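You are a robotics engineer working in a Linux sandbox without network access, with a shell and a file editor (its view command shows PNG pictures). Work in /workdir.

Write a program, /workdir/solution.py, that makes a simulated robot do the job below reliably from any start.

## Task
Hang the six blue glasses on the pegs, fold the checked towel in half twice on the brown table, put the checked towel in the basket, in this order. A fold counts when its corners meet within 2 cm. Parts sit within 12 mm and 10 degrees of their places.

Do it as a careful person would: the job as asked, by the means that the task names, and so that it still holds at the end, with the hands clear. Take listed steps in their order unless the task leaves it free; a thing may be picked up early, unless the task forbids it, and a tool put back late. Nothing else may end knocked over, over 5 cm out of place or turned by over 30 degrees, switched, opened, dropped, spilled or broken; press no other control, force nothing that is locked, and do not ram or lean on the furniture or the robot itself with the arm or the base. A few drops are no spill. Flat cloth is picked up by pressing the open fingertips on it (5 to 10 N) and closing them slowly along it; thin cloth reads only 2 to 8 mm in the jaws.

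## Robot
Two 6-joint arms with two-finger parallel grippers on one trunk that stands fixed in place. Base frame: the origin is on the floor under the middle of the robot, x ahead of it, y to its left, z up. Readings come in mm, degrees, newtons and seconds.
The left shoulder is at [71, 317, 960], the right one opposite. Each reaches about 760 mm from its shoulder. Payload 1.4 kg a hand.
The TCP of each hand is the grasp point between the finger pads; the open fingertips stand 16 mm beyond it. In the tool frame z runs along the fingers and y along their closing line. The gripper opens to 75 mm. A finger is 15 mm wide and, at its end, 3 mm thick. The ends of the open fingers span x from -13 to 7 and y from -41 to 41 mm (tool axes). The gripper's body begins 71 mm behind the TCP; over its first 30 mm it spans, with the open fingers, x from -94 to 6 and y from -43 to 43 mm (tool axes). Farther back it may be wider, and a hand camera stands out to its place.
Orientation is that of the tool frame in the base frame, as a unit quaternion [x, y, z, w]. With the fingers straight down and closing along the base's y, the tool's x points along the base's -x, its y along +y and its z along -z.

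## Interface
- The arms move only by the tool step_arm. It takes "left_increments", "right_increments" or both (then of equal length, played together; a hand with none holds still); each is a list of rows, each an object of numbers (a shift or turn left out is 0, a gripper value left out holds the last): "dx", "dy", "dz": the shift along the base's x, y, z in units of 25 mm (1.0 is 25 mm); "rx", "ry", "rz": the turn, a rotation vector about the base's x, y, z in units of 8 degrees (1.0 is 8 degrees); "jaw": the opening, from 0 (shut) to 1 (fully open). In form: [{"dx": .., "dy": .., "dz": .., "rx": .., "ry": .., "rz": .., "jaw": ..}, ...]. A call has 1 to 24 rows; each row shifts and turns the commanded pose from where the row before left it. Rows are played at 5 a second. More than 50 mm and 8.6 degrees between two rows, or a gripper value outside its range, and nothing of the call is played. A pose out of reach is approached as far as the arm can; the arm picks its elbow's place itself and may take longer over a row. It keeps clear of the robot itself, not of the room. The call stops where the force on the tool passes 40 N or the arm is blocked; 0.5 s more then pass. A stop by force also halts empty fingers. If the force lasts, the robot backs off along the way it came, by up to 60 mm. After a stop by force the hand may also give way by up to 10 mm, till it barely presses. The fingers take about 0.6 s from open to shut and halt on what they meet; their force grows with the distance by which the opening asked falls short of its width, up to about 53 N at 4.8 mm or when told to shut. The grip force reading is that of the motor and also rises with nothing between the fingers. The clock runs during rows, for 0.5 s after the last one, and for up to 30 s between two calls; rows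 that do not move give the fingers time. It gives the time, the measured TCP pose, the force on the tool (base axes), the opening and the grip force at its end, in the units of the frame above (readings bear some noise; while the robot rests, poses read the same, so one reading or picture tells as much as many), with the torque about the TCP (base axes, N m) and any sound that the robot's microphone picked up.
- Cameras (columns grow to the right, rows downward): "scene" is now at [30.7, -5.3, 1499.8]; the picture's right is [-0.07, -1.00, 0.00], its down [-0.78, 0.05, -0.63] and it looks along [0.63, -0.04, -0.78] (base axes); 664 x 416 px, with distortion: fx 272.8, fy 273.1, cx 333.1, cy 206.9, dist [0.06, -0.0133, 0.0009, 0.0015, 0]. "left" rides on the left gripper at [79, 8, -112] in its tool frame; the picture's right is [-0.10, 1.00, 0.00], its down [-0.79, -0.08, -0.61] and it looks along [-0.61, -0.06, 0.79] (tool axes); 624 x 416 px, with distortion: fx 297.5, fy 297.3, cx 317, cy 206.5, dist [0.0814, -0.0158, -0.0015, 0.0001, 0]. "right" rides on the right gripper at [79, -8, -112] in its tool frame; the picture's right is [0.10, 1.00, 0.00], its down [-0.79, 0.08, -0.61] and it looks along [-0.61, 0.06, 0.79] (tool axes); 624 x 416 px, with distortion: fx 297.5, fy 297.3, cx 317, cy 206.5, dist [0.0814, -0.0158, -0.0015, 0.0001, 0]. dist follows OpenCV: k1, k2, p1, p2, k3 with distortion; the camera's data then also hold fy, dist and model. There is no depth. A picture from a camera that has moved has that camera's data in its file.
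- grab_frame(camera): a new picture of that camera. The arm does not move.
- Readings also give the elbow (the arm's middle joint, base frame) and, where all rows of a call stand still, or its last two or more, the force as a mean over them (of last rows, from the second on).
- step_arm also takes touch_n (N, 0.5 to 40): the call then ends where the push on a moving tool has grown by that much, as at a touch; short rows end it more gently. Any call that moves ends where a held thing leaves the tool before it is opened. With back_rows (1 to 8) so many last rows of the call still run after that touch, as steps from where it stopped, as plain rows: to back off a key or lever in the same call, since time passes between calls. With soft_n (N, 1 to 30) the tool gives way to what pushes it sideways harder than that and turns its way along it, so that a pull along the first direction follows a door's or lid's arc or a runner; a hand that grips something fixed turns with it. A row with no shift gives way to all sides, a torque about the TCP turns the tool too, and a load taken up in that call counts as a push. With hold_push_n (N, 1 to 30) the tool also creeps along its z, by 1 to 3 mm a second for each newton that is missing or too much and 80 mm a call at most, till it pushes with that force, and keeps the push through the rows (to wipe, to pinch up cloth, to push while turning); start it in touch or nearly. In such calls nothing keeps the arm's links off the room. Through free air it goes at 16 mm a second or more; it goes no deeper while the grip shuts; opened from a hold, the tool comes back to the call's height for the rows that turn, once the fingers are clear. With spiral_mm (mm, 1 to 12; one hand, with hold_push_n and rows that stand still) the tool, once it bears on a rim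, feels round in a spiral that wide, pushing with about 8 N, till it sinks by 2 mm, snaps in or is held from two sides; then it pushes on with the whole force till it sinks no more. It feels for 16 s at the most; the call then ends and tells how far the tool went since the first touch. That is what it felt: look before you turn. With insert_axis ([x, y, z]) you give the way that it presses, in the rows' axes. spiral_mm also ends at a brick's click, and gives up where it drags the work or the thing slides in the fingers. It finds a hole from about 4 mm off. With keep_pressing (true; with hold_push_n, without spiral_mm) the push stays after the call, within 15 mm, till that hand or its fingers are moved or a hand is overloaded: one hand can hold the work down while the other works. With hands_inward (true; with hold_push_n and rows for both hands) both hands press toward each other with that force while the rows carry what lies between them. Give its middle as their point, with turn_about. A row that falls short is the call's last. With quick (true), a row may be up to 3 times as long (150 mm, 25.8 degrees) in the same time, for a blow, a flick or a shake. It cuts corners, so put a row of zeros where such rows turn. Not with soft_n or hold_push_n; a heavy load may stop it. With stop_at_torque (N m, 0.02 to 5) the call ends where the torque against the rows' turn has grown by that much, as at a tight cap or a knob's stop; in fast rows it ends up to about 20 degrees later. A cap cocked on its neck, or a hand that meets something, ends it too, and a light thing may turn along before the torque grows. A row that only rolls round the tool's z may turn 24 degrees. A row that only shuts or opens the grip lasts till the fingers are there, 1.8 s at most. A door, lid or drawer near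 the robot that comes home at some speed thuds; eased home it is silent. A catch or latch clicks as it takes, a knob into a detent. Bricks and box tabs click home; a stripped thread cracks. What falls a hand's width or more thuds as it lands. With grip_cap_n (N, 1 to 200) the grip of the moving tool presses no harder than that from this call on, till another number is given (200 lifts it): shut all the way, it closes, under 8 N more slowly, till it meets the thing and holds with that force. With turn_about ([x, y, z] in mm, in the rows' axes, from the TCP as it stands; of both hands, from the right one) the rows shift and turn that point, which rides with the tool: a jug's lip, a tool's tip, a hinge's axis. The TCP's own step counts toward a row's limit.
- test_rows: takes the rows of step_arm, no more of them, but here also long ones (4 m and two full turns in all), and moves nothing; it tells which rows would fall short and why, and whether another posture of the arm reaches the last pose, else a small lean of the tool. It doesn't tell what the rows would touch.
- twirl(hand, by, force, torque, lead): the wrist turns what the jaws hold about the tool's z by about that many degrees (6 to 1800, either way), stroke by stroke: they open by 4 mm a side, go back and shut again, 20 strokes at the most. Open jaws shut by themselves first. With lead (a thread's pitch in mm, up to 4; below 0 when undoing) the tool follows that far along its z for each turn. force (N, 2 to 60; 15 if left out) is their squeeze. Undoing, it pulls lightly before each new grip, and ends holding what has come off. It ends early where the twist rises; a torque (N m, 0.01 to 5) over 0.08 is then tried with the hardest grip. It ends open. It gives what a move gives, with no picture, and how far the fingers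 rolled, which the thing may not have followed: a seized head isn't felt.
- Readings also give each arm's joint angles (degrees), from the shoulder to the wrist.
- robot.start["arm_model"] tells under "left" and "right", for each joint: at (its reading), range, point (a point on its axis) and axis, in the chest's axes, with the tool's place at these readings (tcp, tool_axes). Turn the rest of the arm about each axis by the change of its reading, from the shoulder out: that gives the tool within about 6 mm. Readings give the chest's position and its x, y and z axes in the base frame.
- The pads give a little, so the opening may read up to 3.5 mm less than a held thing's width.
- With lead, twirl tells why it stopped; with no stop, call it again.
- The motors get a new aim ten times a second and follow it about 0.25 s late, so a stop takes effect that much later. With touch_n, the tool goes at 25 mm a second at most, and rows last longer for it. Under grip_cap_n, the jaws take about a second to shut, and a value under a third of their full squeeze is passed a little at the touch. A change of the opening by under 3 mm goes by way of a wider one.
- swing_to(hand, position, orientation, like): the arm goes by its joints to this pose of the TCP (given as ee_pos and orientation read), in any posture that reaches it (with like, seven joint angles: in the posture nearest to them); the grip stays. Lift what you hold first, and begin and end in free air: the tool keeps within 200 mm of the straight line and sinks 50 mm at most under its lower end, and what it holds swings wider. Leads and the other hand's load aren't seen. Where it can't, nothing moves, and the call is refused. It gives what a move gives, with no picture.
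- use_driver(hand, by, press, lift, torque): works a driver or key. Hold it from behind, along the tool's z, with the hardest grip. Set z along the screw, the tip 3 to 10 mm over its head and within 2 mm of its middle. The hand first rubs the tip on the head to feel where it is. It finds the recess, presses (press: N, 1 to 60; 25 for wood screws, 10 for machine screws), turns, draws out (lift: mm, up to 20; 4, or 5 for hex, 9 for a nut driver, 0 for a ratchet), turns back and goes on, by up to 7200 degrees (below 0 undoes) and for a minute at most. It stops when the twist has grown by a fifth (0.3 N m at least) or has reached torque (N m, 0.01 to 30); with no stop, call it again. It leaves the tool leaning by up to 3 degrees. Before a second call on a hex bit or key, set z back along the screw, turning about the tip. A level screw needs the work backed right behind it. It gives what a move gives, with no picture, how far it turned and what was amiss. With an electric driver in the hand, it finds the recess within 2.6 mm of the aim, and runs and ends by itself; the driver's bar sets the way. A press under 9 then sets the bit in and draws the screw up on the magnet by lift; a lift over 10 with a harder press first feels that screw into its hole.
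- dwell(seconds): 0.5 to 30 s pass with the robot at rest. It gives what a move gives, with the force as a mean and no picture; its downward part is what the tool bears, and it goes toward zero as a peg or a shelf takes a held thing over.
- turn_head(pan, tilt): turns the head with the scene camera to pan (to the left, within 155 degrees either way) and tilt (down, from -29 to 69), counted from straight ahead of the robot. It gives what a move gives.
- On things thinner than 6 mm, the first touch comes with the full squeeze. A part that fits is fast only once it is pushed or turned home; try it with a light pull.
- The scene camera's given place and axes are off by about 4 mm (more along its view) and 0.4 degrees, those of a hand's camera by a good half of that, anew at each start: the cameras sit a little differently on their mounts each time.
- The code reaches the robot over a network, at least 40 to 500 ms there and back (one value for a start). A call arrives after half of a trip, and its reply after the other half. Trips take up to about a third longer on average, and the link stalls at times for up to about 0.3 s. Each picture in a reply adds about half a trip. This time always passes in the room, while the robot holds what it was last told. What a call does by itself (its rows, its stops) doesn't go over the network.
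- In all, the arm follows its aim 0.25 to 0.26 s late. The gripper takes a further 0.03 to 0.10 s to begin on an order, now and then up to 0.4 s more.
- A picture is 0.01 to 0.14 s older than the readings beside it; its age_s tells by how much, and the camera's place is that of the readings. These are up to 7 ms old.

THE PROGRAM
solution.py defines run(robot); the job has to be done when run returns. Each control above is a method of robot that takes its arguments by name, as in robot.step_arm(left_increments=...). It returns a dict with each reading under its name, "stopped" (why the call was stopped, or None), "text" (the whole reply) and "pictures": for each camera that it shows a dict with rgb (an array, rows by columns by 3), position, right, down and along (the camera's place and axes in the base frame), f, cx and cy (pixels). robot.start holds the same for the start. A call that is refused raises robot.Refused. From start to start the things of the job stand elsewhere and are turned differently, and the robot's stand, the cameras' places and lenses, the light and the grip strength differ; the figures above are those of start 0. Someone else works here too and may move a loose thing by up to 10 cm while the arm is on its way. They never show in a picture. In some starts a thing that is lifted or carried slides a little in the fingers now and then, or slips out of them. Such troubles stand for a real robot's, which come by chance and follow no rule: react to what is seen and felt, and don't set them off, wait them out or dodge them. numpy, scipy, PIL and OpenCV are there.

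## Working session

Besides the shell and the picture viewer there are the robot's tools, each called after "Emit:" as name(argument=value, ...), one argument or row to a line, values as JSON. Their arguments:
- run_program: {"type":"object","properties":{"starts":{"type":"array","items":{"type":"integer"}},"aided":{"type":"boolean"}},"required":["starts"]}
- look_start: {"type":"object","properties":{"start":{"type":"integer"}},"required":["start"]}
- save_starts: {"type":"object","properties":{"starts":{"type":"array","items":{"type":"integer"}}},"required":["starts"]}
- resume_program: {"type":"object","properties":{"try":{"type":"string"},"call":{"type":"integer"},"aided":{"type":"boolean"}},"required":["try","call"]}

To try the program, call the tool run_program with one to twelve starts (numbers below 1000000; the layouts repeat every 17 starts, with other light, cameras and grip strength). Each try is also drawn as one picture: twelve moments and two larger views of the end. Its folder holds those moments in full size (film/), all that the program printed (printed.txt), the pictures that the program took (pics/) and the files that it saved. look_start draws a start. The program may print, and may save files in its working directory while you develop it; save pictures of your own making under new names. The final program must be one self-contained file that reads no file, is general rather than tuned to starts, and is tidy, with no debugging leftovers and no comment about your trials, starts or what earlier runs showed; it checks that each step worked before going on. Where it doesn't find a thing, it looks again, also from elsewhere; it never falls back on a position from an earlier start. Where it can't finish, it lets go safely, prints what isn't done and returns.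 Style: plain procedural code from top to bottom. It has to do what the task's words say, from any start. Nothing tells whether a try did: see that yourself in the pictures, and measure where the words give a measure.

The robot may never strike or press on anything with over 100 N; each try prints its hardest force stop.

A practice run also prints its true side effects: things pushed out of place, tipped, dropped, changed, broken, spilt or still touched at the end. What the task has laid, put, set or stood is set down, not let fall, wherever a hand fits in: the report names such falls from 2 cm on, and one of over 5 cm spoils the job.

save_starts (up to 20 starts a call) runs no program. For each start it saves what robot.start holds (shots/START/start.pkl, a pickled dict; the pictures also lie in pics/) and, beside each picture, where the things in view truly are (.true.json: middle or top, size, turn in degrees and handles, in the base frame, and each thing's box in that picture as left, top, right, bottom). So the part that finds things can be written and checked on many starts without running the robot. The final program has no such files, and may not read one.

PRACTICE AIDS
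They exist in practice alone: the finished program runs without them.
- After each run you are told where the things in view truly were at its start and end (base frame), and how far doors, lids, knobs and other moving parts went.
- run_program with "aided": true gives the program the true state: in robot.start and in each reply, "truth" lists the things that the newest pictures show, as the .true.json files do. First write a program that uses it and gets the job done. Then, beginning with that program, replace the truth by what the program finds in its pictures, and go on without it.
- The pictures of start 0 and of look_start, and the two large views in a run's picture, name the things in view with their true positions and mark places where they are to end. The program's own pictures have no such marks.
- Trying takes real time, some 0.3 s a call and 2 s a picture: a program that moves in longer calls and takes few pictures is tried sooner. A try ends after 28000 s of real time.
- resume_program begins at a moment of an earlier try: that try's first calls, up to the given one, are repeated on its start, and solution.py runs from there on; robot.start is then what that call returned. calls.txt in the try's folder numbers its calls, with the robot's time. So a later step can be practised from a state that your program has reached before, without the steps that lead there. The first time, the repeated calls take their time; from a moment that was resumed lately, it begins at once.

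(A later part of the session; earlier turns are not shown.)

```bash
cd /workdir/dev; cat parts/p2*.py parts/p3*.py
```

```text
# ---------------------------------------------------------------- cameras

TABLE_HUE = np.array([0.41, -0.43])     # log(red / green), log(blue / green) of the lit table


def look(camera):
    """A new picture, with the joint readings it was taken at."""
    view = dict(bot.robot.grab_frame(camera=camera)["pictures"][camera], name=camera)
    view["read"] = (np.array(view["position"], float),
                    Rotation.from_matrix([view["right"], view["down"], view["along"]]).as_matrix())
    view["joints"] = {hand: joints(hand) for hand in HANDS}
    view["sides"] = {hand: bot.arm[hand].side for hand in HANDS}
    view["widths"] = {hand: width(hand) for hand in HANDS}
    add_colours(view)
    return correct(view)


def add_colours(view):
    """Log colour ratios u and v, balanced so that the table has its known hue."""
    rgb = cv2.GaussianBlur(view["rgb"].astype(np.float32), (0, 0), 0.8)
    log = np.log(rgb + 8)
    hue = np.dstack([log[..., 0] - log[..., 1], log[..., 2] - log[..., 1]])
    bright = rgb[::3, ::3, 0] > 60
    samples, earlier = hue[::3, ::3][bright], bot.balance.setdefault(view["name"], [])
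    mode, radii = TABLE_HUE, (0.25, 0.15, 0.08, 0.06)
    if len(earlier) > 4:
        mode, radii = np.median(earlier, axis=0)[:2], (0.06, 0.06)
    for radius in radii:
        near = np.linalg.norm(samples - mode, axis=1) < radius
        if near.sum() > 100:
            mode = np.median(samples[near], axis=0)
    level = np.median(rgb[::3, ::3, 0][bright][near]) if near.sum() > 100 else 140.0
    if near.sum() > 2500 or not earlier:
        earlier.append([*mode, level])
    else:
        *mode, level = np.median(earlier, axis=0)
    hue += (TABLE_HUE - mode).astype(np.float32)
    view.update(u=hue[..., 0], v=hue[..., 1], light=rgb / level)


def corrected(view, errors):
    """Place and axes of a camera, given the errors of its arm and of its mount."""
    place, axes = view["read"]
    place, axes = place + errors[-6:-3] @ axes, turn(errors[-3:]) @ axes
    if view["name"] in HANDS:
        hand = view["name"]
        q, side = view["joints"][hand], view["sides"][hand]
        (p0, R0, _), (p1, R1, _) = forward(hand, q), forward(hand, true_joints(q, side, errors))
        place, axes = p1 + R1 @ R0.T @ (place - p0), axes @ R0 @ R1.T
    return place, axes


def correct(view):
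    arm = bot.arm.get(view["name"])
    view["place"], view["axes"] = corrected(view, arm.errors if arm else bot.head_error)
    return view


def project(view, points):
    """Pixels of points; those far outside the view get a pixel outside the picture."""
    X = (np.asarray(points, float) - view["place"]) @ view["axes"].T
    depth = np.maximum(X[..., 2], 1e-6)
    x, y = X[..., 0] / depth, X[..., 1] / depth
    outside = np.hypot(x, y) > 1.8
    x, y = np.where(outside, -1.8, x), np.where(outside, -1.8, y)
    k1, k2, p1, p2, k3 = view["dist"]
    r2 = np.minimum(x * x + y * y, 3.3)
    gain = 1 + r2 * (k1 + r2 * (k2 + r2 * k3))
    return np.stack([view["f"] * (x * gain + 2 * p1 * x * y + p2 * (r2 + 2 * x * x)) + view["cx"],
                     view["fy"] * (y * gain + 2 * p2 * x * y + p1 * (r2 + 2 * y * y)) + view["cy"]], -1)


def sight_lines(view, pixels):
    """Directions of pixels in the camera's own axes, scaled to a depth of 1."""
    if not len(pixels):
        return np.zeros((0, 3))
    K = np.array([[view["f"], 0, view["cx"]], [0, view["fy"], view["cy"]], [0, 0, 1.0]])
    flat = cv2.undistortPoints(np.asarray(pixels, float).reshape(-1, 1, 2), K,
                               np.array(view["dist"], float))[:, 0]
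    return np.c_[flat, np.ones(len(flat))]


def on_level(place, axes, lines, z):
    rays = lines @ axes
    return place + rays * ((z - place[2]) / np.minimum(rays[:, 2], -1e-3))[:, None]


def robot_mask(view):
    """The pixels that the robot itself may cover."""
    mask = np.zeros(view["u"].shape, np.uint8)
    for hand in HANDS:
        q = true_joints(view["joints"][hand], view["sides"][hand], bot.arm[hand].errors)
        tip, R, _ = forward(hand, q)
        half = view["widths"][hand] / 2
        parts = [[(x, side * (half + y), z) for xs, ys, z in (((-14, 4), (-2, 5), 2), ((-30, 8), (-2, 36), -78))
                  for x in xs for y in ys] for side in (-1, 1)]
        parts.append(list(itertools.product((-60, 8), (-62, 62), (-95, -72))))
        for part in parts:
            pixels = project(view, tip + np.array(part) @ R.T)
            if pixels.min() > -150:
                cv2.fillConvexPoly(mask, cv2.convexHull(pixels.astype(np.int32)), 1)
        for ball in arm_balls(hand, q) if hand != view["name"] else []:
            reach, pixel = dist(ball[:3], view["place"]), project(view, ball[:3])
            depth = (ball[:3] - view["place"]) @ view["axes"][2]
            if depth > 0.5 * reach:
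                cv2.circle(mask, pixel.astype(int).tolist(), int(view["f"] * ball[3] * reach / depth ** 2), 1, -1)
    return mask > 0


def plan_grid(centre, half, cell):
    """Points of a square map seen from above; its rows run along x and its columns along y."""
    steps = np.arange(-half, half + cell / 2, cell)
    return np.dstack(np.meshgrid(centre[0] + steps, centre[1] + steps, indexing="ij"))


def from_above(view, layer, grid, z=TABLE, outside=0.0):
    """A layer of a picture, resampled on a map at the height z."""
    pixels = project(view, np.dstack([grid, np.full(grid.shape[:2], z)])).astype(np.float32)
    return cv2.remap(layer.astype(np.float32), pixels[..., 0], pixels[..., 1], cv2.INTER_LINEAR,
                     borderValue=outside)


def disc(radius):
    return cv2.getStructuringElement(cv2.MORPH_ELLIPSE, (2 * int(radius) + 1,) * 2)


def grown(mask, cells):
    return cv2.dilate(mask.astype(np.uint8), disc(cells)) > 0


def shrunk(mask, cells):
    return cv2.erode(mask.astype(np.uint8), disc(cells)) > 0


def biggest(mask, weight=None):
    labels, count = ndi.label(mask)
    sizes = ndi.sum(mask if weight is None else weight, labels, np.arange(1, count + 1))
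    return labels == 1 + np.argmax(sizes) if count else mask


def map_point(grid, cell_index):
    return grid[0, 0] + np.asarray(cell_index, float) * (grid[1, 1] - grid[0, 0])


# ---------------------------------------------------------------- calibration

def table_spots(view):
    """Sight lines to the light spots of the table cloth."""
    grid = plan_grid((600, 50), 640, 2.0)
    plain = np.hypot(view["u"] - 0.39, 0.7 * (view["v"] + 0.44)) < 0.11
    plain = ndi.binary_erosion(ndi.binary_closing(plain, iterations=2), iterations=3)
    known = (from_above(view, plain, grid) > 0.99).astype(np.float32)
    shade = from_above(view, np.log(view["light"][..., :2].sum(2) + 0.05), grid) * known
    fine, coarse = (cv2.GaussianBlur(shade, (0, 0), s) / (cv2.GaussianBlur(known, (0, 0), s) + 1e-3)
                    for s in (2.2, 8))
    spots = (fine - coarse) * known
    peaks = (spots == ndi.maximum_filter(spots, 13)) & (spots > 0.035)
    peaks &= ndi.distance_transform_edt(known) > 5
    found = []
    for i, j in np.argwhere(peaks[6:-6, 6:-6]):
        patch = np.maximum(spots[i:i + 13, j:j + 13] - 0.5 * spots[i + 6, j + 6], 0)
        point = at(map_point(grid, np.array(ndi.center_of_mass(patch)) + (i, j)), TABLE)
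        if unit(view["place"] - point)[2] > 0.3:
            found.append(point)
    return sight_lines(view, project(view, found) if found else [])


def pair_spots(place, axes, lines, marks, within):
    """Pairs (spot of a hand's picture, spot of the scene picture) that lie in the same direction."""
    rays, wanted = lines @ axes, marks - place
    cosine = (rays / np.linalg.norm(rays, axis=1)[:, None]) @ (
        wanted / np.linalg.norm(wanted, axis=1)[:, None]).T
    angle = np.degrees(np.arccos(np.minimum(cosine.max(1), 1)))
    return np.flatnonzero(angle < within), cosine.argmax(1)[angle < within], angle


def first_offsets(hand, views, marks):
    """Joint offsets that give the twist of the tool at which most spots agree."""
    frames = [forward(hand, view["joints"][hand]) for view in views]

    def agreement(twist):
        total = 0.0
        for view, (tip, R, _) in zip(views, frames):
            spin = turn(R @ twist)
            angle = pair_spots(tip + spin @ (view["read"][0] - tip), view["read"][1] @ spin.T,
                               view["spots"], marks, 0)[2]
            total += np.exp(-(angle / 1.8) ** 2).sum()
        return total - 0.01 * np.dot(twist, twist)

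    twist = max(itertools.product(np.arange(-7.5, 8, 1.5), repeat=3), key=agreement)
    J = np.vstack([J / [[8], [8], [8], [0.02], [0.02], [0.02]] for _, _, J in frames])
    wanted = np.concatenate([np.r_[0, 0, 0, R @ twist / 0.02] for _, R, _ in frames])
    return np.linalg.lstsq(J, wanted, rcond=None)[0]


def slopes(function, x, step=0.02):
    """Value of a function and its Jacobian."""
    value = function(x)
    return value, np.array([(function(x + dx) - value) / step for dx in step * np.eye(len(x))]).T


def calibrate(scene, views, tolerance):
    """Find the errors of both arms and of the cameras from spots that two cameras both see."""
    for view in [scene] + views:
        if "spots" not in view:
            view["spots"] = table_spots(view)
    views = [view for view in views if len(view["spots"]) > 1]
    marks = on_level(*scene["read"], scene["spots"], TABLE)
    spread = np.r_[1, 3, 3, 3, 2, 2, [0.8] * 6, 0.15, 0.1, 0.1, 0.3, 0.3, 0.3, [1.5] * 3, [0.2] * 3]
    usual = np.r_[np.zeros(12), 0.1, 0, 0, 0.2, 0.3, 0.1, np.zeros(6)]
    spread, usual = np.r_[spread, spread, 3, 3, 5, [0.35] * 3], np.r_[usual, usual, np.zeros(6)]
    x = usual.copy()
    for k, hand in enumerate(HANDS):
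        own = [view for view in views if view["name"] == hand]
        if len(own) < 3 or len(marks) < 6:
            return False
        x[24 * k:24 * k + 6] = first_offsets(hand, own, marks)

    for within in (3.5, 3.0, 2.5, 2.0, 2.0, 1.6, 1.6):
        normal, pull = np.diag(spread ** -2.0), (usual - x) / spread ** 2
        left_over = {hand: [] for hand in HANDS}
        marks = on_level(*corrected(scene, x[48:]), scene["spots"], TABLE)
        for view in views:
            hand = view["name"]
            used = np.r_[24 * HANDS.index(hand) + np.arange(24), 48:54]
            own, other, _ = pair_spots(*corrected(view, x[used[:24]]), view["spots"], marks, within)

            def misses(errors):
                place, axes = corrected(view, errors[:24])
                X = (on_level(*corrected(scene, errors[24:]), scene["spots"][other], TABLE) - place) @ axes.T
                q = view["joints"][hand]
                tip = forward(hand, true_joints(q, 0, errors))[0] - forward(hand, q)[0]
                return np.r_[(X - view["spots"][own] * X[:, 2:])[:, :2].ravel(), tip / 10]

            miss, J = slopes(misses, x[used])
            slack = J[:, :6] * 0.15
            weight = np.linalg.inv(np.diag(4 + miss ** 2) + slack @ slack.T)
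            normal[np.ix_(used, used)] += J.T @ weight @ J
            pull[used] -= J.T @ weight @ miss
            left_over[hand] += list(np.abs(miss[:-3]))
        x += np.linalg.solve(normal, pull)
    dbg("calib", [(len(m) // 2, round(float(np.median(m)), 2)) for m in left_over.values()], sum(len(v["spots"]) for v in views), len(marks), "\n", x[:24], "\n", x[24:48], x[48:])  #DBG
    for k, hand in enumerate(HANDS):
        bot.arm[hand].errors = x[24 * k:24 * k + 24]
        bot.arm[hand].goal, bot.arm[hand].aim = angles(hand), where(hand)
    bot.head_error = x[48:]
    return all(len(miss) >= 36 and np.median(miss) < tolerance for miss in left_over.values())


def ready_pose(hand):
    """Where a hand waits, clear of the table and of the scene camera's view."""
    return np.array([250.0, 430.0 * SIDES[hand], 1000.0]), tool(30 * SIDES[hand], 25)


def swing_home(hand):
    """Go to the waiting place by the joints, which also makes the motors' aim known again."""
    arm = bot.arm[hand]
    q = read_joints(inverse(hand, ready_pose(hand))[0], 0, arm.errors)
    tip, R, _ = forward(hand, q)
    like = np.zeros(7)
    like[arm.used] = q
    try:
        bot.now = bot.robot.swing_to(hand=hand, position=(tip - R @ TIP).tolist(), like=like.tolist(),
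                                     orientation=Rotation.from_matrix(R).as_quat().tolist())
    except bot.robot.Refused:
        dbg("swing refused")  #DBG
        return
    restart_aim(hand, q, bool(bot.now["stopped"]))
    dbg("swing"); dbg_call([hand])  #DBG


def park(hands=HANDS):
    """Rise, and take the hands back to their waiting places."""
    routes = {}
    for hand in hands:
        p, R = bot.arm[hand].aim
        if dist(p, ready_pose(hand)[0]) > 8 or bot.arm[hand].unsure:
            routes[hand] = [leaned(hand, at(p, max(p[2], 890)), R), ready_pose(hand)]
    try:
        if routes:
            travel(routes, step=44, rest=1)
    except Miss:
        for hand in routes:
            bot.arm[hand].unsure = True
    for hand in 2 * list(hands):
        if bot.arm[hand].unsure:
            swing_home(hand)


def survey():
    """Look at the table from many postures, and calibrate the arms and the cameras with it."""
    travel({hand: [ready_pose(hand)] for hand in HANDS}, step=44)
    bot.now = bot.robot.turn_head(pan=6, tilt=52)
    bot.first_scene, bot.views = look("scene"), []
    stops = [(400, 430, 950, 12, 0, 0), (450, 330, 910, 22, 12, 15), (390, 200, 950, 14, -12, -18),
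             (470, 60, 920, 30, 10, 20), (380, -20, 905, 16, 25, -5), (420, 120, 905, 24, -10, 0),
             (500, 400, 930, 40, 0, -15), (400, 300, 905, 6, 14, 12)]
    for again in (0, 1):
        for x, y, z, tilt, yaw, roll in stops:
            places = {"left": np.array([x + 30 * again, y, z]),
                      "right": np.array([x + 30 * again, y - 370, z])}
            travel({hand: [(p, tool(bearing(hand, p) + yaw, tilt + 6 * again + 10 * (p[1] > 0 and hand == "right"), roll))]
                    for hand, p in places.items()}, step=44, rest=2)
            bot.views += [look(hand) for hand in HANDS]
        if calibrate(bot.first_scene, bot.views, 2.2 + again):
            return
    raise Trouble("the cameras do not agree on where the table is")


# ---------------------------------------------------------------- seeing the glasses and the stand

GLASS = ((28.4, 0.0), (25.45, 47.5), (22.5, 95.0))      # radius at each height, rim down
PEG = ((21.7, 0.0), (15.0, 64.0), (11.0, 69.0))
PLATE = TABLE + 6
RING = np.array([at(toward(angle), 0) for angle in range(0, 360, 15)])


def solid(foot, profile, axes=np.eye(3)):
    return foot + np.vstack([RING * radius + UP * height for radius, height in profile]) @ axes.T


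def on_stand(stand, points):
    """Points given in the axes of the stand (x, y, turn), in the base frame."""
    return at(stand, PLATE) + np.array(points, float) @ turn([0, 0, stand[2]]).T


def pegs(stand):
    return on_stand(stand, list(itertools.product((-36.25, 36.25), (-72, 0, 72), [0])))


def stand_solids(stand):
    plate = on_stand(stand, list(itertools.product((-69.5, 69.5), np.linspace(-110, 110, 4), (-6, 0))))
    return [plate] + [solid(peg, PEG) for peg in pegs(stand)]


def paint(view, solids):
    """The pixels that these convex solids cover."""
    mask = np.zeros(view["u"].shape, np.uint8)
    for points in solids:
        X = (points - view["place"]) @ view["axes"].T
        points = points[np.hypot(X[:, 0], X[:, 1]) < 1.8 * X[:, 2]]
        if len(points) > 5:
            hull = cv2.convexHull(project(view, points).astype(np.float32))[:, 0]
            out = hull - hull.mean(0)
            hull -= 0.5 * out / (np.linalg.norm(out, axis=1)[:, None] + 1e-6)
            cv2.fillConvexPoly(mask, np.round(hull * 16).astype(np.int32), 1, shift=4)
    return mask


def evidence(view):
    """For each pixel, from -1 to 1, whether it shows a blue glass and whether the red stand."""
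    u, v, free = view["u"], view["v"], ~robot_mask(view)
    blue = np.clip((v - u - 0.12) / 0.2, -1, 1)
    blue = np.where(view["light"][..., 2] > 0.25, blue, np.minimum(blue, -0.3))
    red = np.clip(np.minimum(u - 0.55, u + v - 0.28) / 0.12, -1, 1)
    return (blue * free).astype(np.float32), (red * (free & ~grown(blue > 0, 2))).astype(np.float32)


def fit(view, layer, solids_of, guess, spread):
    """The values near guess whose solids best cover the layer, and their share of agreement."""
    guess, spread = np.array(guess, float), np.array(spread, float)
    size = np.sqrt(paint(view, solids_of(guess)).sum() + 100.0)

    def cost(x):
        mask = paint(view, solids_of(guess + x * spread))
        return 0.3 * x @ x - cv2.mean(layer, mask)[0] * cv2.countNonZero(mask) / size

    x = np.zeros(len(guess))
    for step in (0.8, -0.3):
        simplex = x + np.vstack([0 * x, step * np.eye(len(x))])
        x = minimize(cost, x, method="Nelder-Mead",
                     options=dict(initial_simplex=simplex, xatol=0.03, fatol=0.05, maxfev=120)).x
    under = layer[paint(view, solids_of(guess + x * spread)) > 0]
    return guess + x * spread, float(under.sum() / (np.abs(under).sum() + 0.15 * len(under) + 20))


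def fit_glass(view, blue, guess, others, spread=10):
    """Foot of the glass near guess, and how well it agrees with the picture."""
    layer = np.where(paint(view, [solid(foot, GLASS) for foot in others]) > 0, np.minimum(blue, 0), blue)
    xy, share = fit(view, layer, lambda xy: [solid(at(xy, guess[2]), GLASS)], guess[:2], (spread, spread))
    return at(xy, guess[2]), share


def find_stand(view, red):
    grid = plan_grid((550, 300), 400, 4.0)
    cover = cv2.blur(from_above(view, red, grid, PLATE), (55, 35))
    xy = grid[np.unravel_index(cover.argmax(), cover.shape)]
    guesses = [np.r_[xy, angle] for angle in (0, 60, -60)] + bot.stands[-1:]
    fits = [fit(view, red, stand_solids, guess, (25, 25, 15)) for guess in guesses]
    return max(fits, key=lambda found: red[paint(view, stand_solids(found[0])) > 0].sum())


def find_glasses(view, blue, known):
    """Feet of all glasses that stand in view, beginning with the known ones."""
    grid, glasses = plan_grid((550, 250), 450, 3.0), list(known)
    while len(glasses) < 6:
        layer = np.where(paint(view, [solid(foot, GLASS) for foot in glasses]) > 0, np.minimum(blue, 0), blue)
        score = sum(cv2.filter2D(from_above(view, layer, grid, TABLE + 4 + height), -1,
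                                 disc(radius / 3) / disc(radius / 3).sum()) for radius, height in GLASS)
        for foot in glasses:
            score[np.linalg.norm(grid - foot[:2], axis=2) < 45] = -1
        if score.max() < 0.5:
            break
        glasses.append(at(grid[np.unravel_index(score.argmax(), score.shape)], TABLE + 4))
        for i in 2 * list(range(len(glasses) - 1, len(known) - 1, -1)):
            if dist(glasses[i], glasses[-1]) < 140:
                glasses[i] = fit_glass(view, blue, glasses[i], glasses[:i] + glasses[i + 1:], 20)[0]
    return glasses


def glass_scene(view):
    """The loose glasses and the numbers of the pegs that bear one."""
    blue, red = evidence(view)
    stand, share = find_stand(view, red)
    if share < 0.3:
        raise Miss("the stand is not to be seen")
    if not bot.stands or np.abs(stand - bot.stands[-1]).max() > 5:
        bot.stands.append(stand)
        bot.stand = None
    places = pegs(stand)
    taken = []
    for i, peg in enumerate(places):
        tops = project(view, solid(peg, ((16, 95), (8, 95), (12, 60)))).round().astype(int)
        under = blue[np.clip(tops[:, 1], 0, len(blue) - 1), np.clip(tops[:, 0], 0, blue.shape[1] - 1)]
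        if (under > 0).mean() > 0.85:
            taken.append(i)
    loose = find_glasses(view, blue, places[taken])[len(taken):]
    dbg("scene: stand", stand, share, "taken", taken, "loose", np.array(loose).tolist() and np.array(loose)[:, :2].round().tolist())  #DBG
    return loose, taken


# ---------------------------------------------------------------- hanging the glasses

HOLD = np.array([-8.0, 0.0, -26.0])     # from the fingertips to where a glass's axis is gripped
TAPER = 0.124                           # of a glass's width, for each mm of its height
GRIP_HEIGHT = 77.0                      # above the rim
CARRY = 868.0                           # height of a carried rim: above all other glasses
JAW_AT_TRAY, JAW_AT_STAND = 69.0, 61.0


def glass_pose(foot, R):
    return foot + UP * GRIP_HEIGHT - R @ HOLD, R


def hand_gap(pose, opening, posts):
    """The gap between a hand and upright posts (x, y, radius, top)."""
    balls = [(x, side * (opening + thick) / 2, z, thick / 2) for side in (-1, 1) for x in (-14, -2)
             for z, thick in ((0, 3), (-15, 8), (-30, 14), (-50, 23))]
    balls += [(x, y, -100, 16) for x in (-85, -45, -10) for y in (-45, 0, 45)]
    balls = np.array(balls + [(40, 0, -150, 22), (*CAMERA, 26), (0, 0, -150, 45)], float)
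    centres, posts = pose[0] + balls[:, :3] @ pose[1].T, np.array(list(posts) + [(0, 0, 2000, TABLE - 20)])
    beside = np.linalg.norm(centres[:, None, :2] - posts[:, :2], axis=2) - posts[:, 2]
    above = centres[:, 2:] - posts[:, 3]
    gaps = np.where((beside > 0) & (above > 0), np.hypot(beside, above), np.maximum(beside, above))
    return (gaps - balls[:, 3:]).min()


def best_axes(foot, tilt, opening, posts):
    """The roomiest way to hold a glass at foot with this tilt: its merit and the tool's axes."""
    ways = []
    for yaw in (0, -10, 10, -20, 20, -32, 32, -45, 45, -60, 60):
        R = tool(bearing("left", foot) + yaw, tilt)
        ways.append((min(hand_gap(glass_pose(foot, R), opening, posts), 16) - abs(yaw) / 12, R))
    for merit, R in sorted(ways, key=lambda way: -way[0]):
        if all(reaches("left", glass_pose(at(foot, z), R)) for z in (CARRY, foot[2])):
            return merit, R
    return -100.0, None


def plan_carry(loose, taken):
    """Which glass goes on which peg next, and the tool's axes at either end."""
    places, plans = pegs(bot.stand), []
    outer = np.sign(bearing("left", bot.stand))
    peg = max(set(range(6)) - set(taken), key=lambda i: 4 * places[i][0] + outer * places[i][1])

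    def posts(glass):
        return ([(*foot[:2], 25, foot[2] + 95) for foot in loose + list(places[taken]) if foot is not glass]
                + [(*places[i][:2], 17, PLATE + 69) for i in range(6) if i != peg])

    tilts = [tilt for tilt in range(5, 66, 5) if best_axes(places[peg], tilt, JAW_AT_STAND, [])[1] is not None]
    for tilt, glass in itertools.product(tilts[:5], loose):
        room, pick = best_axes(glass, tilt, JAW_AT_TRAY, posts(glass))
        more_room, put = best_axes(places[peg], tilt, JAW_AT_STAND, posts(glass))
        if pick is not None and put is not None:
            merit = min(room, more_room) + (room + more_room) / 4 - abs(tilt - 10) / 5 - glass[0] / 30 + outer * glass[1] / 60
            plans.append((merit, glass, peg, pick, put))
            if merit >= max(plan[0] for plan in plans): best = (room, more_room, tilt, peg, glass)  #DBG
    if not plans:
        raise Trouble("a glass or its peg is out of reach")
    dbg("plan", *best)  #DBG
    return max(plans, key=lambda plan: plan[0])[1:]


def measure_stand():
    """The stand's place as the left hand's own camera sees it."""
    seen, found = bot.stands[-1], []
    azimuth = bearing("left", seen)
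    for back, height, tilt in ((135, 905, 28), (75, 895, 38)):
        go("left", leaned("left", at(seen[:2] - back * toward(azimuth), height), tool(azimuth, tilt)),
           jaw=FULL_JAW, step=44, rest=2)
        view = look("left")
        x, share = fit(view, evidence(view)[1], lambda x: [points + UP * x[3] for points in stand_solids(x)],
                       np.r_[seen, 0], (8, 8, 1.5, 3))
        dbg("stand", x - np.r_[seen, 0], share)  #DBG
        found += [x[:3]] if share > 0.3 else []
    if not found:
        raise Miss("the stand is not where it was")
    return np.mean(found, axis=0)


def glass_slide():
    """How far the held glass has slid down; the fingers close along its taper as it does."""
    if width("left") < 40:
        raise Miss("the glass slipped out of the fingers")
    slid = max(bot.grip - width("left"), 0) / TAPER
    bot.held, bot.grip = bot.held - UP @ where("left")[1] * slid, width("left")
    return slid


def pick_glass(glass, R, others):
    """Look at the glass from close by, grip it and lift it. Gives the place it stood at."""
    outward = at(toward(heading(R[:, 1]) - 90), 0)
    go("left", leaned("left", at(glass, 915) - 25 * outward, tool(heading(outward), 12)),
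       jaw=JAW_AT_TRAY, step=44, rest=2)
    view = look("left")
    blue = evidence(view)[0]
    others = [fit_glass(view, blue, foot, [glass] + others[:i] + others[i + 1:], 5)[0]
              if dist(foot, glass) < 140 else foot for i, foot in enumerate(others)]
    foot, share = fit_glass(view, blue, glass, others)
    dbg("glass", glass, foot - glass, share)  #DBG
    if share < 0.6 or dist(foot, glass) > 18:
        raise Miss("the glass is not where it was")
    pose = glass_pose(foot, R)
    go("left", raised(pose, 70), raised(pose, 45), step=25)
    go("left", pose, step=14, rest=2)
    if lag("left")[2] > 10:
        raise Miss("the fingers met something beside the glass")
    settle(["left"], within=7, tries=1)
    set_jaws({"left": 0}, rows=5)
    if not 43 < width("left") < 58:
        raise Miss("the glass is not in the fingers")
    tip, axes = where("left")
    bot.held, bot.grip = (foot - tip) @ axes, width("left")
    go("left", raised(pose, 25), step=10)
    go("left", raised(pose, CARRY - foot[2] + 4), step=25)
    return foot


def see_held_glass(view, blue, R, others):
    """Where the held glass's foot is, in the tool frame; the glass stood upright at the axes R."""
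    tip, axes = where("left")
    seen_through = [(0.98 * radius, height) for radius, height in GLASS]

    def placed(x):
        upright, pitch, across = axes @ R.T, turn(axes[:, 1] * x[3]), axes[:, 1]
        shift = np.cross(across, upright[:, 2]) * x[0] + across * x[1] + upright[:, 2] * x[2]
        return tip + axes @ HOLD + pitch @ axes @ (bot.held - HOLD) + shift, pitch @ upright

    layer = np.where(paint(view, [solid(foot, GLASS) for foot in others]) > 0, np.minimum(blue, 0), blue)
    x, share = fit(view, layer, lambda x: [solid(placed(x)[0], seen_through, placed(x)[1])],
                   np.zeros(4), (4, 2, 5, 4))
    dbg("held", x, share)  #DBG
    return (placed(x)[0] - tip) @ axes


def lower_glass(place, R):
    """Set the held glass down at a place and leave it. Tells whether it got all the way down."""
    def pose(height):
        return at(place, height) - R @ bot.held, R

    go("left", pose(CARRY), pose(PLATE + 86), step=18, rest=2)
    settle(["left"], within=6, tries=1)
    for height in (PLATE + 45, place[2] - 3):
        go("left", pose(height), step=12, rest=2)
        if lag("left")[2] > 14:
            go("left", pose(CARRY), step=18)
            return False
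    set_jaws({"left": JAW_AT_STAND}, rows=4)
    go("left", pose(place[2] + 30), step=12)
    go("left", pose(place[2] + 85), step=25)
    return True


def put_glass(peg, R, others):
    """Check the grip and the stand from close by, and let the held glass down over a peg."""
    outward, place = at(toward(heading(R[:, 1]) - 90), 0), pegs(bot.stand)[peg]
    ahead = at(place, CARRY + 4) - 50 * outward - R @ bot.held, R
    go("left", *[leaned("left", *raised(pose, 24)) for pose in (bot.arm["left"].aim, ahead)], ahead, step=28, rest=2)
    glass_slide()
    view = look("left")
    blue, red = evidence(view)
    bot.held = see_held_glass(view, blue, R, others)
    under = red[paint(view, stand_solids(bot.stand)) > 0]
    dbg("stand agrees", under.sum() / (np.abs(under).sum() + 1500))  #DBG
    return under.sum() > -0.25 * (np.abs(under).sum() + 1500) and lower_glass(place, R)


def hang_one_glass():
    """Hang the next glass. Tells whether all of them hang already."""
    park(["left"])
    loose, taken = glass_scene(look("scene"))
    if len(taken) == 6:
        return True
    if not loose:
        raise Miss("a glass is missing")
    if bot.stand is None:
        bot.stand = measure_stand()
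    if bot.tray is None:
        bot.tray = np.r_[np.mean(loose, axis=0)[:2], 0]
    glass, peg, pick, put = plan_carry(loose, taken)
    others = [foot for foot in loose if foot is not glass] + list(pegs(bot.stand)[taken])
    foot = pick_glass(glass, pick, others)
    if glass_slide() > 14 or not put_glass(peg, put, others):
        dbg("PUT BACK")  #DBG
        bot.stand = None
        lower_glass(foot, pick)
    return False


def hang_glasses():
    bot.stands, bot.tray = [], None
    for _ in range(16):
        try:
            if hang_one_glass():
                return
        except Miss as miss:
            dbg("MISS", miss)  #DBG
            set_jaws({"left": JAW_AT_TRAY})
    raise Trouble("not all glasses hang on their pegs")
```

```bash
cd /workdir/dev; cat parts/p4*.py
```

```text
# ---------------------------------------------------------------- seeing the towel and what stands round it

LONG, SHORT = 376.0, 275.0                                  # the open towel
CHECK = 35.5                                                # the period of its pattern
BASKET, TRAY = (140.0, 130.0, 50.0), (90.0, 130.0, 10.0)    # half length, half width, height


def rim(place, size, z):
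    """Points round a box that stands at (x, y, turn), at the height z."""
    steps = np.linspace(-1, 1, 21)
    ring = [(a, b, 0) for a in steps for b in steps if max(abs(a), abs(b)) == 1]
    return at(place, z) + (np.array(ring) * size) @ turn([0, 0, place[2]]).T


def box(place, size):
    return np.vstack([rim(place, size, TABLE), rim(place, size, TABLE + size[2])])


def find_box(view, layer, size, around, half):
    """The place (x, y, turn) of the box that shows in a layer, and its share of agreement."""
    layer = (layer * ~robot_mask(view)).astype(np.float32)
    grid = plan_grid(around, half, 5.0)
    cover = cv2.blur(from_above(view, layer, grid, TABLE + size[2] / 2), (int(size[1] / 2.8), int(size[0] / 2.8)))
    xy = grid[np.unravel_index(cover.argmax(), cover.shape)]
    fits = [fit(view, layer, lambda x: [box(x, size)], np.r_[xy, angle], (25, 25, 15)) for angle in (0, 30, -30)]
    return max(fits, key=lambda found: layer[paint(view, [box(found[0], size)]) > 0].sum())


def find_basket(view):
    u, v, light = view["u"], view["v"], view["light"][..., 1]
    straw = np.clip(np.minimum.reduce([0.28 - u, -0.24 - v, u - v - 0.34]) / 0.06, -1, 1)
    straw = np.where(light > 0.5, straw, np.minimum(straw, 0))
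    straw[grown(shrunk(v > -0.15, 1), 2) & (straw < 0)] = -0.15
    place, share = find_box(view, straw, BASKET, (480, -300), 330)
    dbg("basket", place, share)  #DBG
    if share < 0.4:
        raise Miss("the basket is not to be seen")
    return place


def find_tray(view):
    u, v = view["u"], view["v"]
    white = np.clip(np.minimum(0.2 - u, 0.5 - (u - v)) / 0.08, -1, 1)
    white[grown((u > 0.2) & (u + v > 0.2), 4)] = -0.15
    white[paint(view, [solid(foot, GLASS) for foot in pegs(bot.stands[-1])]) > 0] = 0
    place, share = find_box(view, white, TRAY, bot.tray[:2], 190)
    dbg("tray", place, share)  #DBG
    return place if share > 0.6 and place[0] > bot.edge + 30 else bot.tray


def find_edge(view):
    """The x of the table's near edge."""
    grid = plan_grid((500, 50), 450, 3.0)[:, 50:250]
    known = from_above(view, robot_mask(view), grid, outside=1.0) < 0.01
    lit = (np.hypot(view["u"] - 0.4, view["v"] + 0.44) < 0.12) & (view["light"][..., 0] > 0.72)
    share = ((from_above(view, lit, grid) > 0.5) & known).sum(1) / np.maximum(known.sum(1), 40)
    return grid[np.argmax(ndi.minimum_filter1d(share, 15, origin=-7) > 0.2), 0, 0]


def choose_site(view):
    """The roomiest place for the open towel: the middle of its near hem, its heading and the gaps beside it."""
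    bot.tray, bot.basket = find_tray(view), find_basket(view)
    beside = np.vstack([rim(bot.tray, TRAY, 0), stand_solids(bot.stands[-1])[0]]), rim(bot.basket, BASKET, 0)
    sites, near = [], max(bot.edge + 36, 308)
    for y, yaw in itertools.product(range(-150, 250, 4), range(-8, 9, 2)):
        hem, axes = np.array([near + LONG / 2 * abs(toward(yaw)[1]), y]), np.c_[toward(yaw), toward(yaw + 90)]
        gaps = [(np.abs((points[:, :2] - hem) @ axes - (SHORT / 2, 0)) - (SHORT / 2, LONG / 2)).max(axis=1).min()
                for points in beside]
        gap = min(gaps[0] - 12, gaps[1])
        sites.append((min(gap, 18) + min(gap, 50) / 5 - 1.2 * abs(yaw) - abs(y) / 20, hem, yaw, gaps))
    _, hem, yaw, gaps = max(sites, key=lambda site: site[0])
    bot.site = SimpleNamespace(hem=hem, yaw=yaw, out=toward(yaw), left=toward(yaw + 90), gaps=gaps)
    dbg("site", bot.edge, hem, yaw, np.array(gaps))  #DBG


def on_site(out, left=0.0):
    return bot.site.hem + bot.site.out * out + bot.site.left * left


def towel_map(view, centre, half, cell, thick=0, z=TABLE + 2):
    """A towel this thick, seen from above: its mask, its pattern and the cells where it cannot be told."""
    grid = plan_grid(centre, half, cell)

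    def mapped(layer, level=z, outside=0.0):
        return from_above(view, layer, grid, level, outside)

    def closed(mask, radius):
        return shrunk(grown(mask, radius / cell), radius / cell)

    u, v, light = view["u"], view["v"], view["light"][..., 1]
    other = (v - u > 0.25) & (v > 0.05)
    yellow = u - v - np.interp(light, (0.8, 1.05), (0.58, 0.36))
    cloth = np.where(other, -0.3, np.clip(np.maximum.reduce([(v + 0.22) * 2, -yellow, u - 0.6]), -0.3, 0.3))
    stand = stand_solids(bot.stands[-1]) + [solid(foot, GLASS) for foot in pegs(bot.stands[-1])]
    hidden, robot = grown(mapped(paint(view, stand)) > 0.5, 7 / cell) | (grid[..., 0] < bot.edge + 2), robot_mask(view)
    for level in {z, z + thick}:
        hidden |= mapped(robot, level, 1.0) > 0.01
    cloth = (mapped(cloth) > 0) & (mapped(cloth, z + thick) > 0) & ~hidden
    red = (mapped((u > 0.24) & ((v > -0.19) | (u > 0.55)) & (u + v > 0.1)) > 0.5) & ~hidden
    pale = (mapped((u < 0.12) & (yellow < -0.06) & ~other) > 0.5) & ~hidden
    red &= ~grown(shrunk(red, 24 / cell), 32 / cell) & grown(pale, 16 / cell)
    pink = (mapped((u > 0.1) & (u + v > 0.1)) > 0.5) & cloth
    cloth &= ~grown(mapped(paint(view, [box(bot.tray, TRAY)])) > 0.5, 10 / cell) | closed(pink, 16)
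    cloth = closed(cloth & grown(red, 48 / cell), 3)
    cloth = grown(shrunk(ndi.binary_fill_holes(cloth), 2 / cell), 2 / cell)
    return SimpleNamespace(grid=grid, cell=cell, mask=biggest(cloth, red), unknown=hidden,
                           dye=mapped(u, z + thick / 2))


def outline(towel):
    """The towel's outline in steps of 1 mm, and where it is truly seen."""
    contours = cv2.findContours(towel.mask.astype(np.uint8), cv2.RETR_EXTERNAL, cv2.CHAIN_APPROX_NONE)[0]
    if not contours or len(contours[0]) * towel.cell < 80:
        return np.zeros((0, 2)), np.zeros(0, bool)
    cells = contours[0][:, 0, ::-1]
    doubtful = grown(np.pad(towel.unknown[1:-1, 1:-1], 1, constant_values=True), 4 / towel.cell)
    line = ndi.gaussian_filter1d(map_point(towel.grid, cells), 1.5 / towel.cell, axis=0, mode="wrap")
    along = np.r_[0, np.cumsum(np.linalg.norm(np.diff(line, axis=0), axis=1))]
    steps = np.arange(along[-1])
    return (np.array([np.interp(steps, along, column) for column in line.T]).T,
            np.interp(steps, along, doubtful[tuple(cells.T)]) == 0)


def fit_line(points):
    """A point and the direction of the line through points, and how far they stray from it."""
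    middle = points.mean(0)
    _, spread, axes = np.linalg.svd(points - middle, full_matrices=False)
    return middle, axes[0] * np.sign(axes[0] @ (points[-1] - points[0])), spread[1] / len(points) ** 0.5


def tips(towel, span=40):
    """The pointed places of the towel's outline."""
    line, seen = outline(towel)
    if len(line) < 3 * span:
        return []
    before, after = np.roll(line, span // 2, 0) - line, np.roll(line, -span // 2, 0) - line
    turning = np.sign(cv2.contourArea(line.astype(np.float32), True))
    opening = (turning * (np.arctan2(*before.T[::-1]) - np.arctan2(*after.T[::-1]))) % (2 * np.pi)
    found = []
    for i in np.flatnonzero((opening == ndi.minimum_filter1d(opening, span, mode="wrap")) & (opening < 2.6)):
        if not seen.take(range(i - span * 3 // 4, i + span * 3 // 4), mode="wrap").all():
            continue
        (a, da, stray_a), (b, db, stray_b) = (
            fit_line(line.take(i + way * np.arange(7, span), 0, mode="wrap")) for way in (-1, 1))
        angle = np.degrees(np.arccos(np.clip(da @ db, -1, 1)))
        tip = SimpleNamespace(at=line[i], inward=unit(unit(a - line[i]) + unit(b - line[i])), angle=angle,
                              edges=(da, db), stray=max(stray_a, stray_b), blunt=20.0)
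        if 25 < angle < 150:
            meeting = a + da * np.linalg.solve(np.c_[da, -db], b - a)[0]
            tip.blunt = dist(meeting, line[i])
            if tip.blunt < 8:
                tip.at = meeting
        found.append(tip)
    return found


def on_map(towel, layer, points):
    return ndi.map_coordinates(layer, np.moveaxis((points - towel.grid[0, 0]) / towel.cell, -1, 0), order=1, mode="nearest")


def frame_of(towel):
    """The least rectangle round the towel, and the share of the open towel's area that it covers."""
    cells = np.argwhere(towel.mask).astype(np.float32)
    if len(cells) * towel.cell ** 2 < 3000:
        raise Miss("the towel is not to be seen")
    corners = map_point(towel.grid, cv2.boxPoints(cv2.minAreaRect(cells)))
    short, long = sorted((corners[1] - corners[0], corners[2] - corners[1]), key=np.linalg.norm)
    frame = SimpleNamespace(middle=corners.mean(0), long=np.linalg.norm(long), short=np.linalg.norm(short),
                            along=unit(long) * (1 if long[1] > 0 else -1), corners=corners,
                            area=len(cells) * towel.cell ** 2 / (LONG * SHORT))
    frame.across = np.array([frame.along[1], -frame.along[0]])
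    frame.filled = frame.area * LONG * SHORT / (frame.long * frame.short)
    return frame


def on_end(end, out, inward):
    return end.corner + end.out * out + end.inward * inward


def stripes(towel, middle, across):
    """The red stripes round middle that cross about this direction: their normal, and a point on one."""
    away = towel.grid[::2, ::2] - middle
    weight = np.exp(-(away ** 2).sum(2) / (2 * 26 ** 2)) * shrunk(towel.mask, 7 / towel.cell)[::2, ::2]
    used = weight > 0.03
    if used.sum() < 200:
        raise Miss("the towel is not where it was")
    dye, weight = towel.dye[::2, ::2][used], weight[used]
    normals = toward(heading(across) + np.arange(-16, 16.1, 0.5)).T
    waves = (dye - np.average(dye, weights=weight)) * weight @ np.exp(2j * np.pi * away[used] @ normals.T / CHECK)
    best = np.abs(waves).argmax()
    return normals[best], middle + normals[best] * np.angle(waves[best]) * CHECK / (2 * np.pi)


def edge_level(points, level, first, last):
    """The first coordinate of the edge that runs near this level, where the second is from first to last."""
    on_edge = points[(np.abs(points[:, 0] - level) < 32) & (points[:, 1] > first) & (points[:, 1] < last), 0]
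    if len(on_edge) < 0.4 * (last - first):
        raise Miss("an edge of the towel is not to be seen")
    return np.median(on_edge)


def end_near(towel, guess):
    """An end of the towel: its near corner, the ways from there out along the end and inward along the near edge.

    Also its outline in these two directions, how far the stripes lie inside it and how much of the corner is missing."""
    normals, marks = zip(*[stripes(towel, on_end(guess, 52, 58), way) for way in (guess.out, guess.inward)])
    normals, (line, seen) = np.array(normals).T, outline(towel)
    ways, corner = np.linalg.inv(normals), guess.corner
    for first, last in ((40, 110), (22, 70)):
        points = (line[seen] - corner) @ normals
        corner = corner + np.array([edge_level(points[:, ::way], 0, first, last) for way in (1, -1)]) @ ways
    return SimpleNamespace(corner=corner, out=unit(ways[0]), inward=unit(ways[1]), line=(line[seen] - corner) @ normals,
                           margins=np.diag((marks - corner) @ normals), ear=np.linalg.norm(line - corner, axis=1).min())


def ends_of(towel, hands=HANDS):
    """The left and the right end of a towel that lies square before the robot."""
    frame = frame_of(towel)
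    along = max(frame.along, frame.across, -frame.across, key=lambda way: way[1])
    out = np.array([along[1], -along[0]])
    half = np.abs((frame.corners - frame.middle) @ np.c_[along, out]).max(axis=0)
    return {hand: end_near(towel, SimpleNamespace(corner=frame.middle + SIDES[hand] * along * half[0] - out * half[1],
                                                  inward=-SIDES[hand] * along, out=out)) for hand in hands}
```

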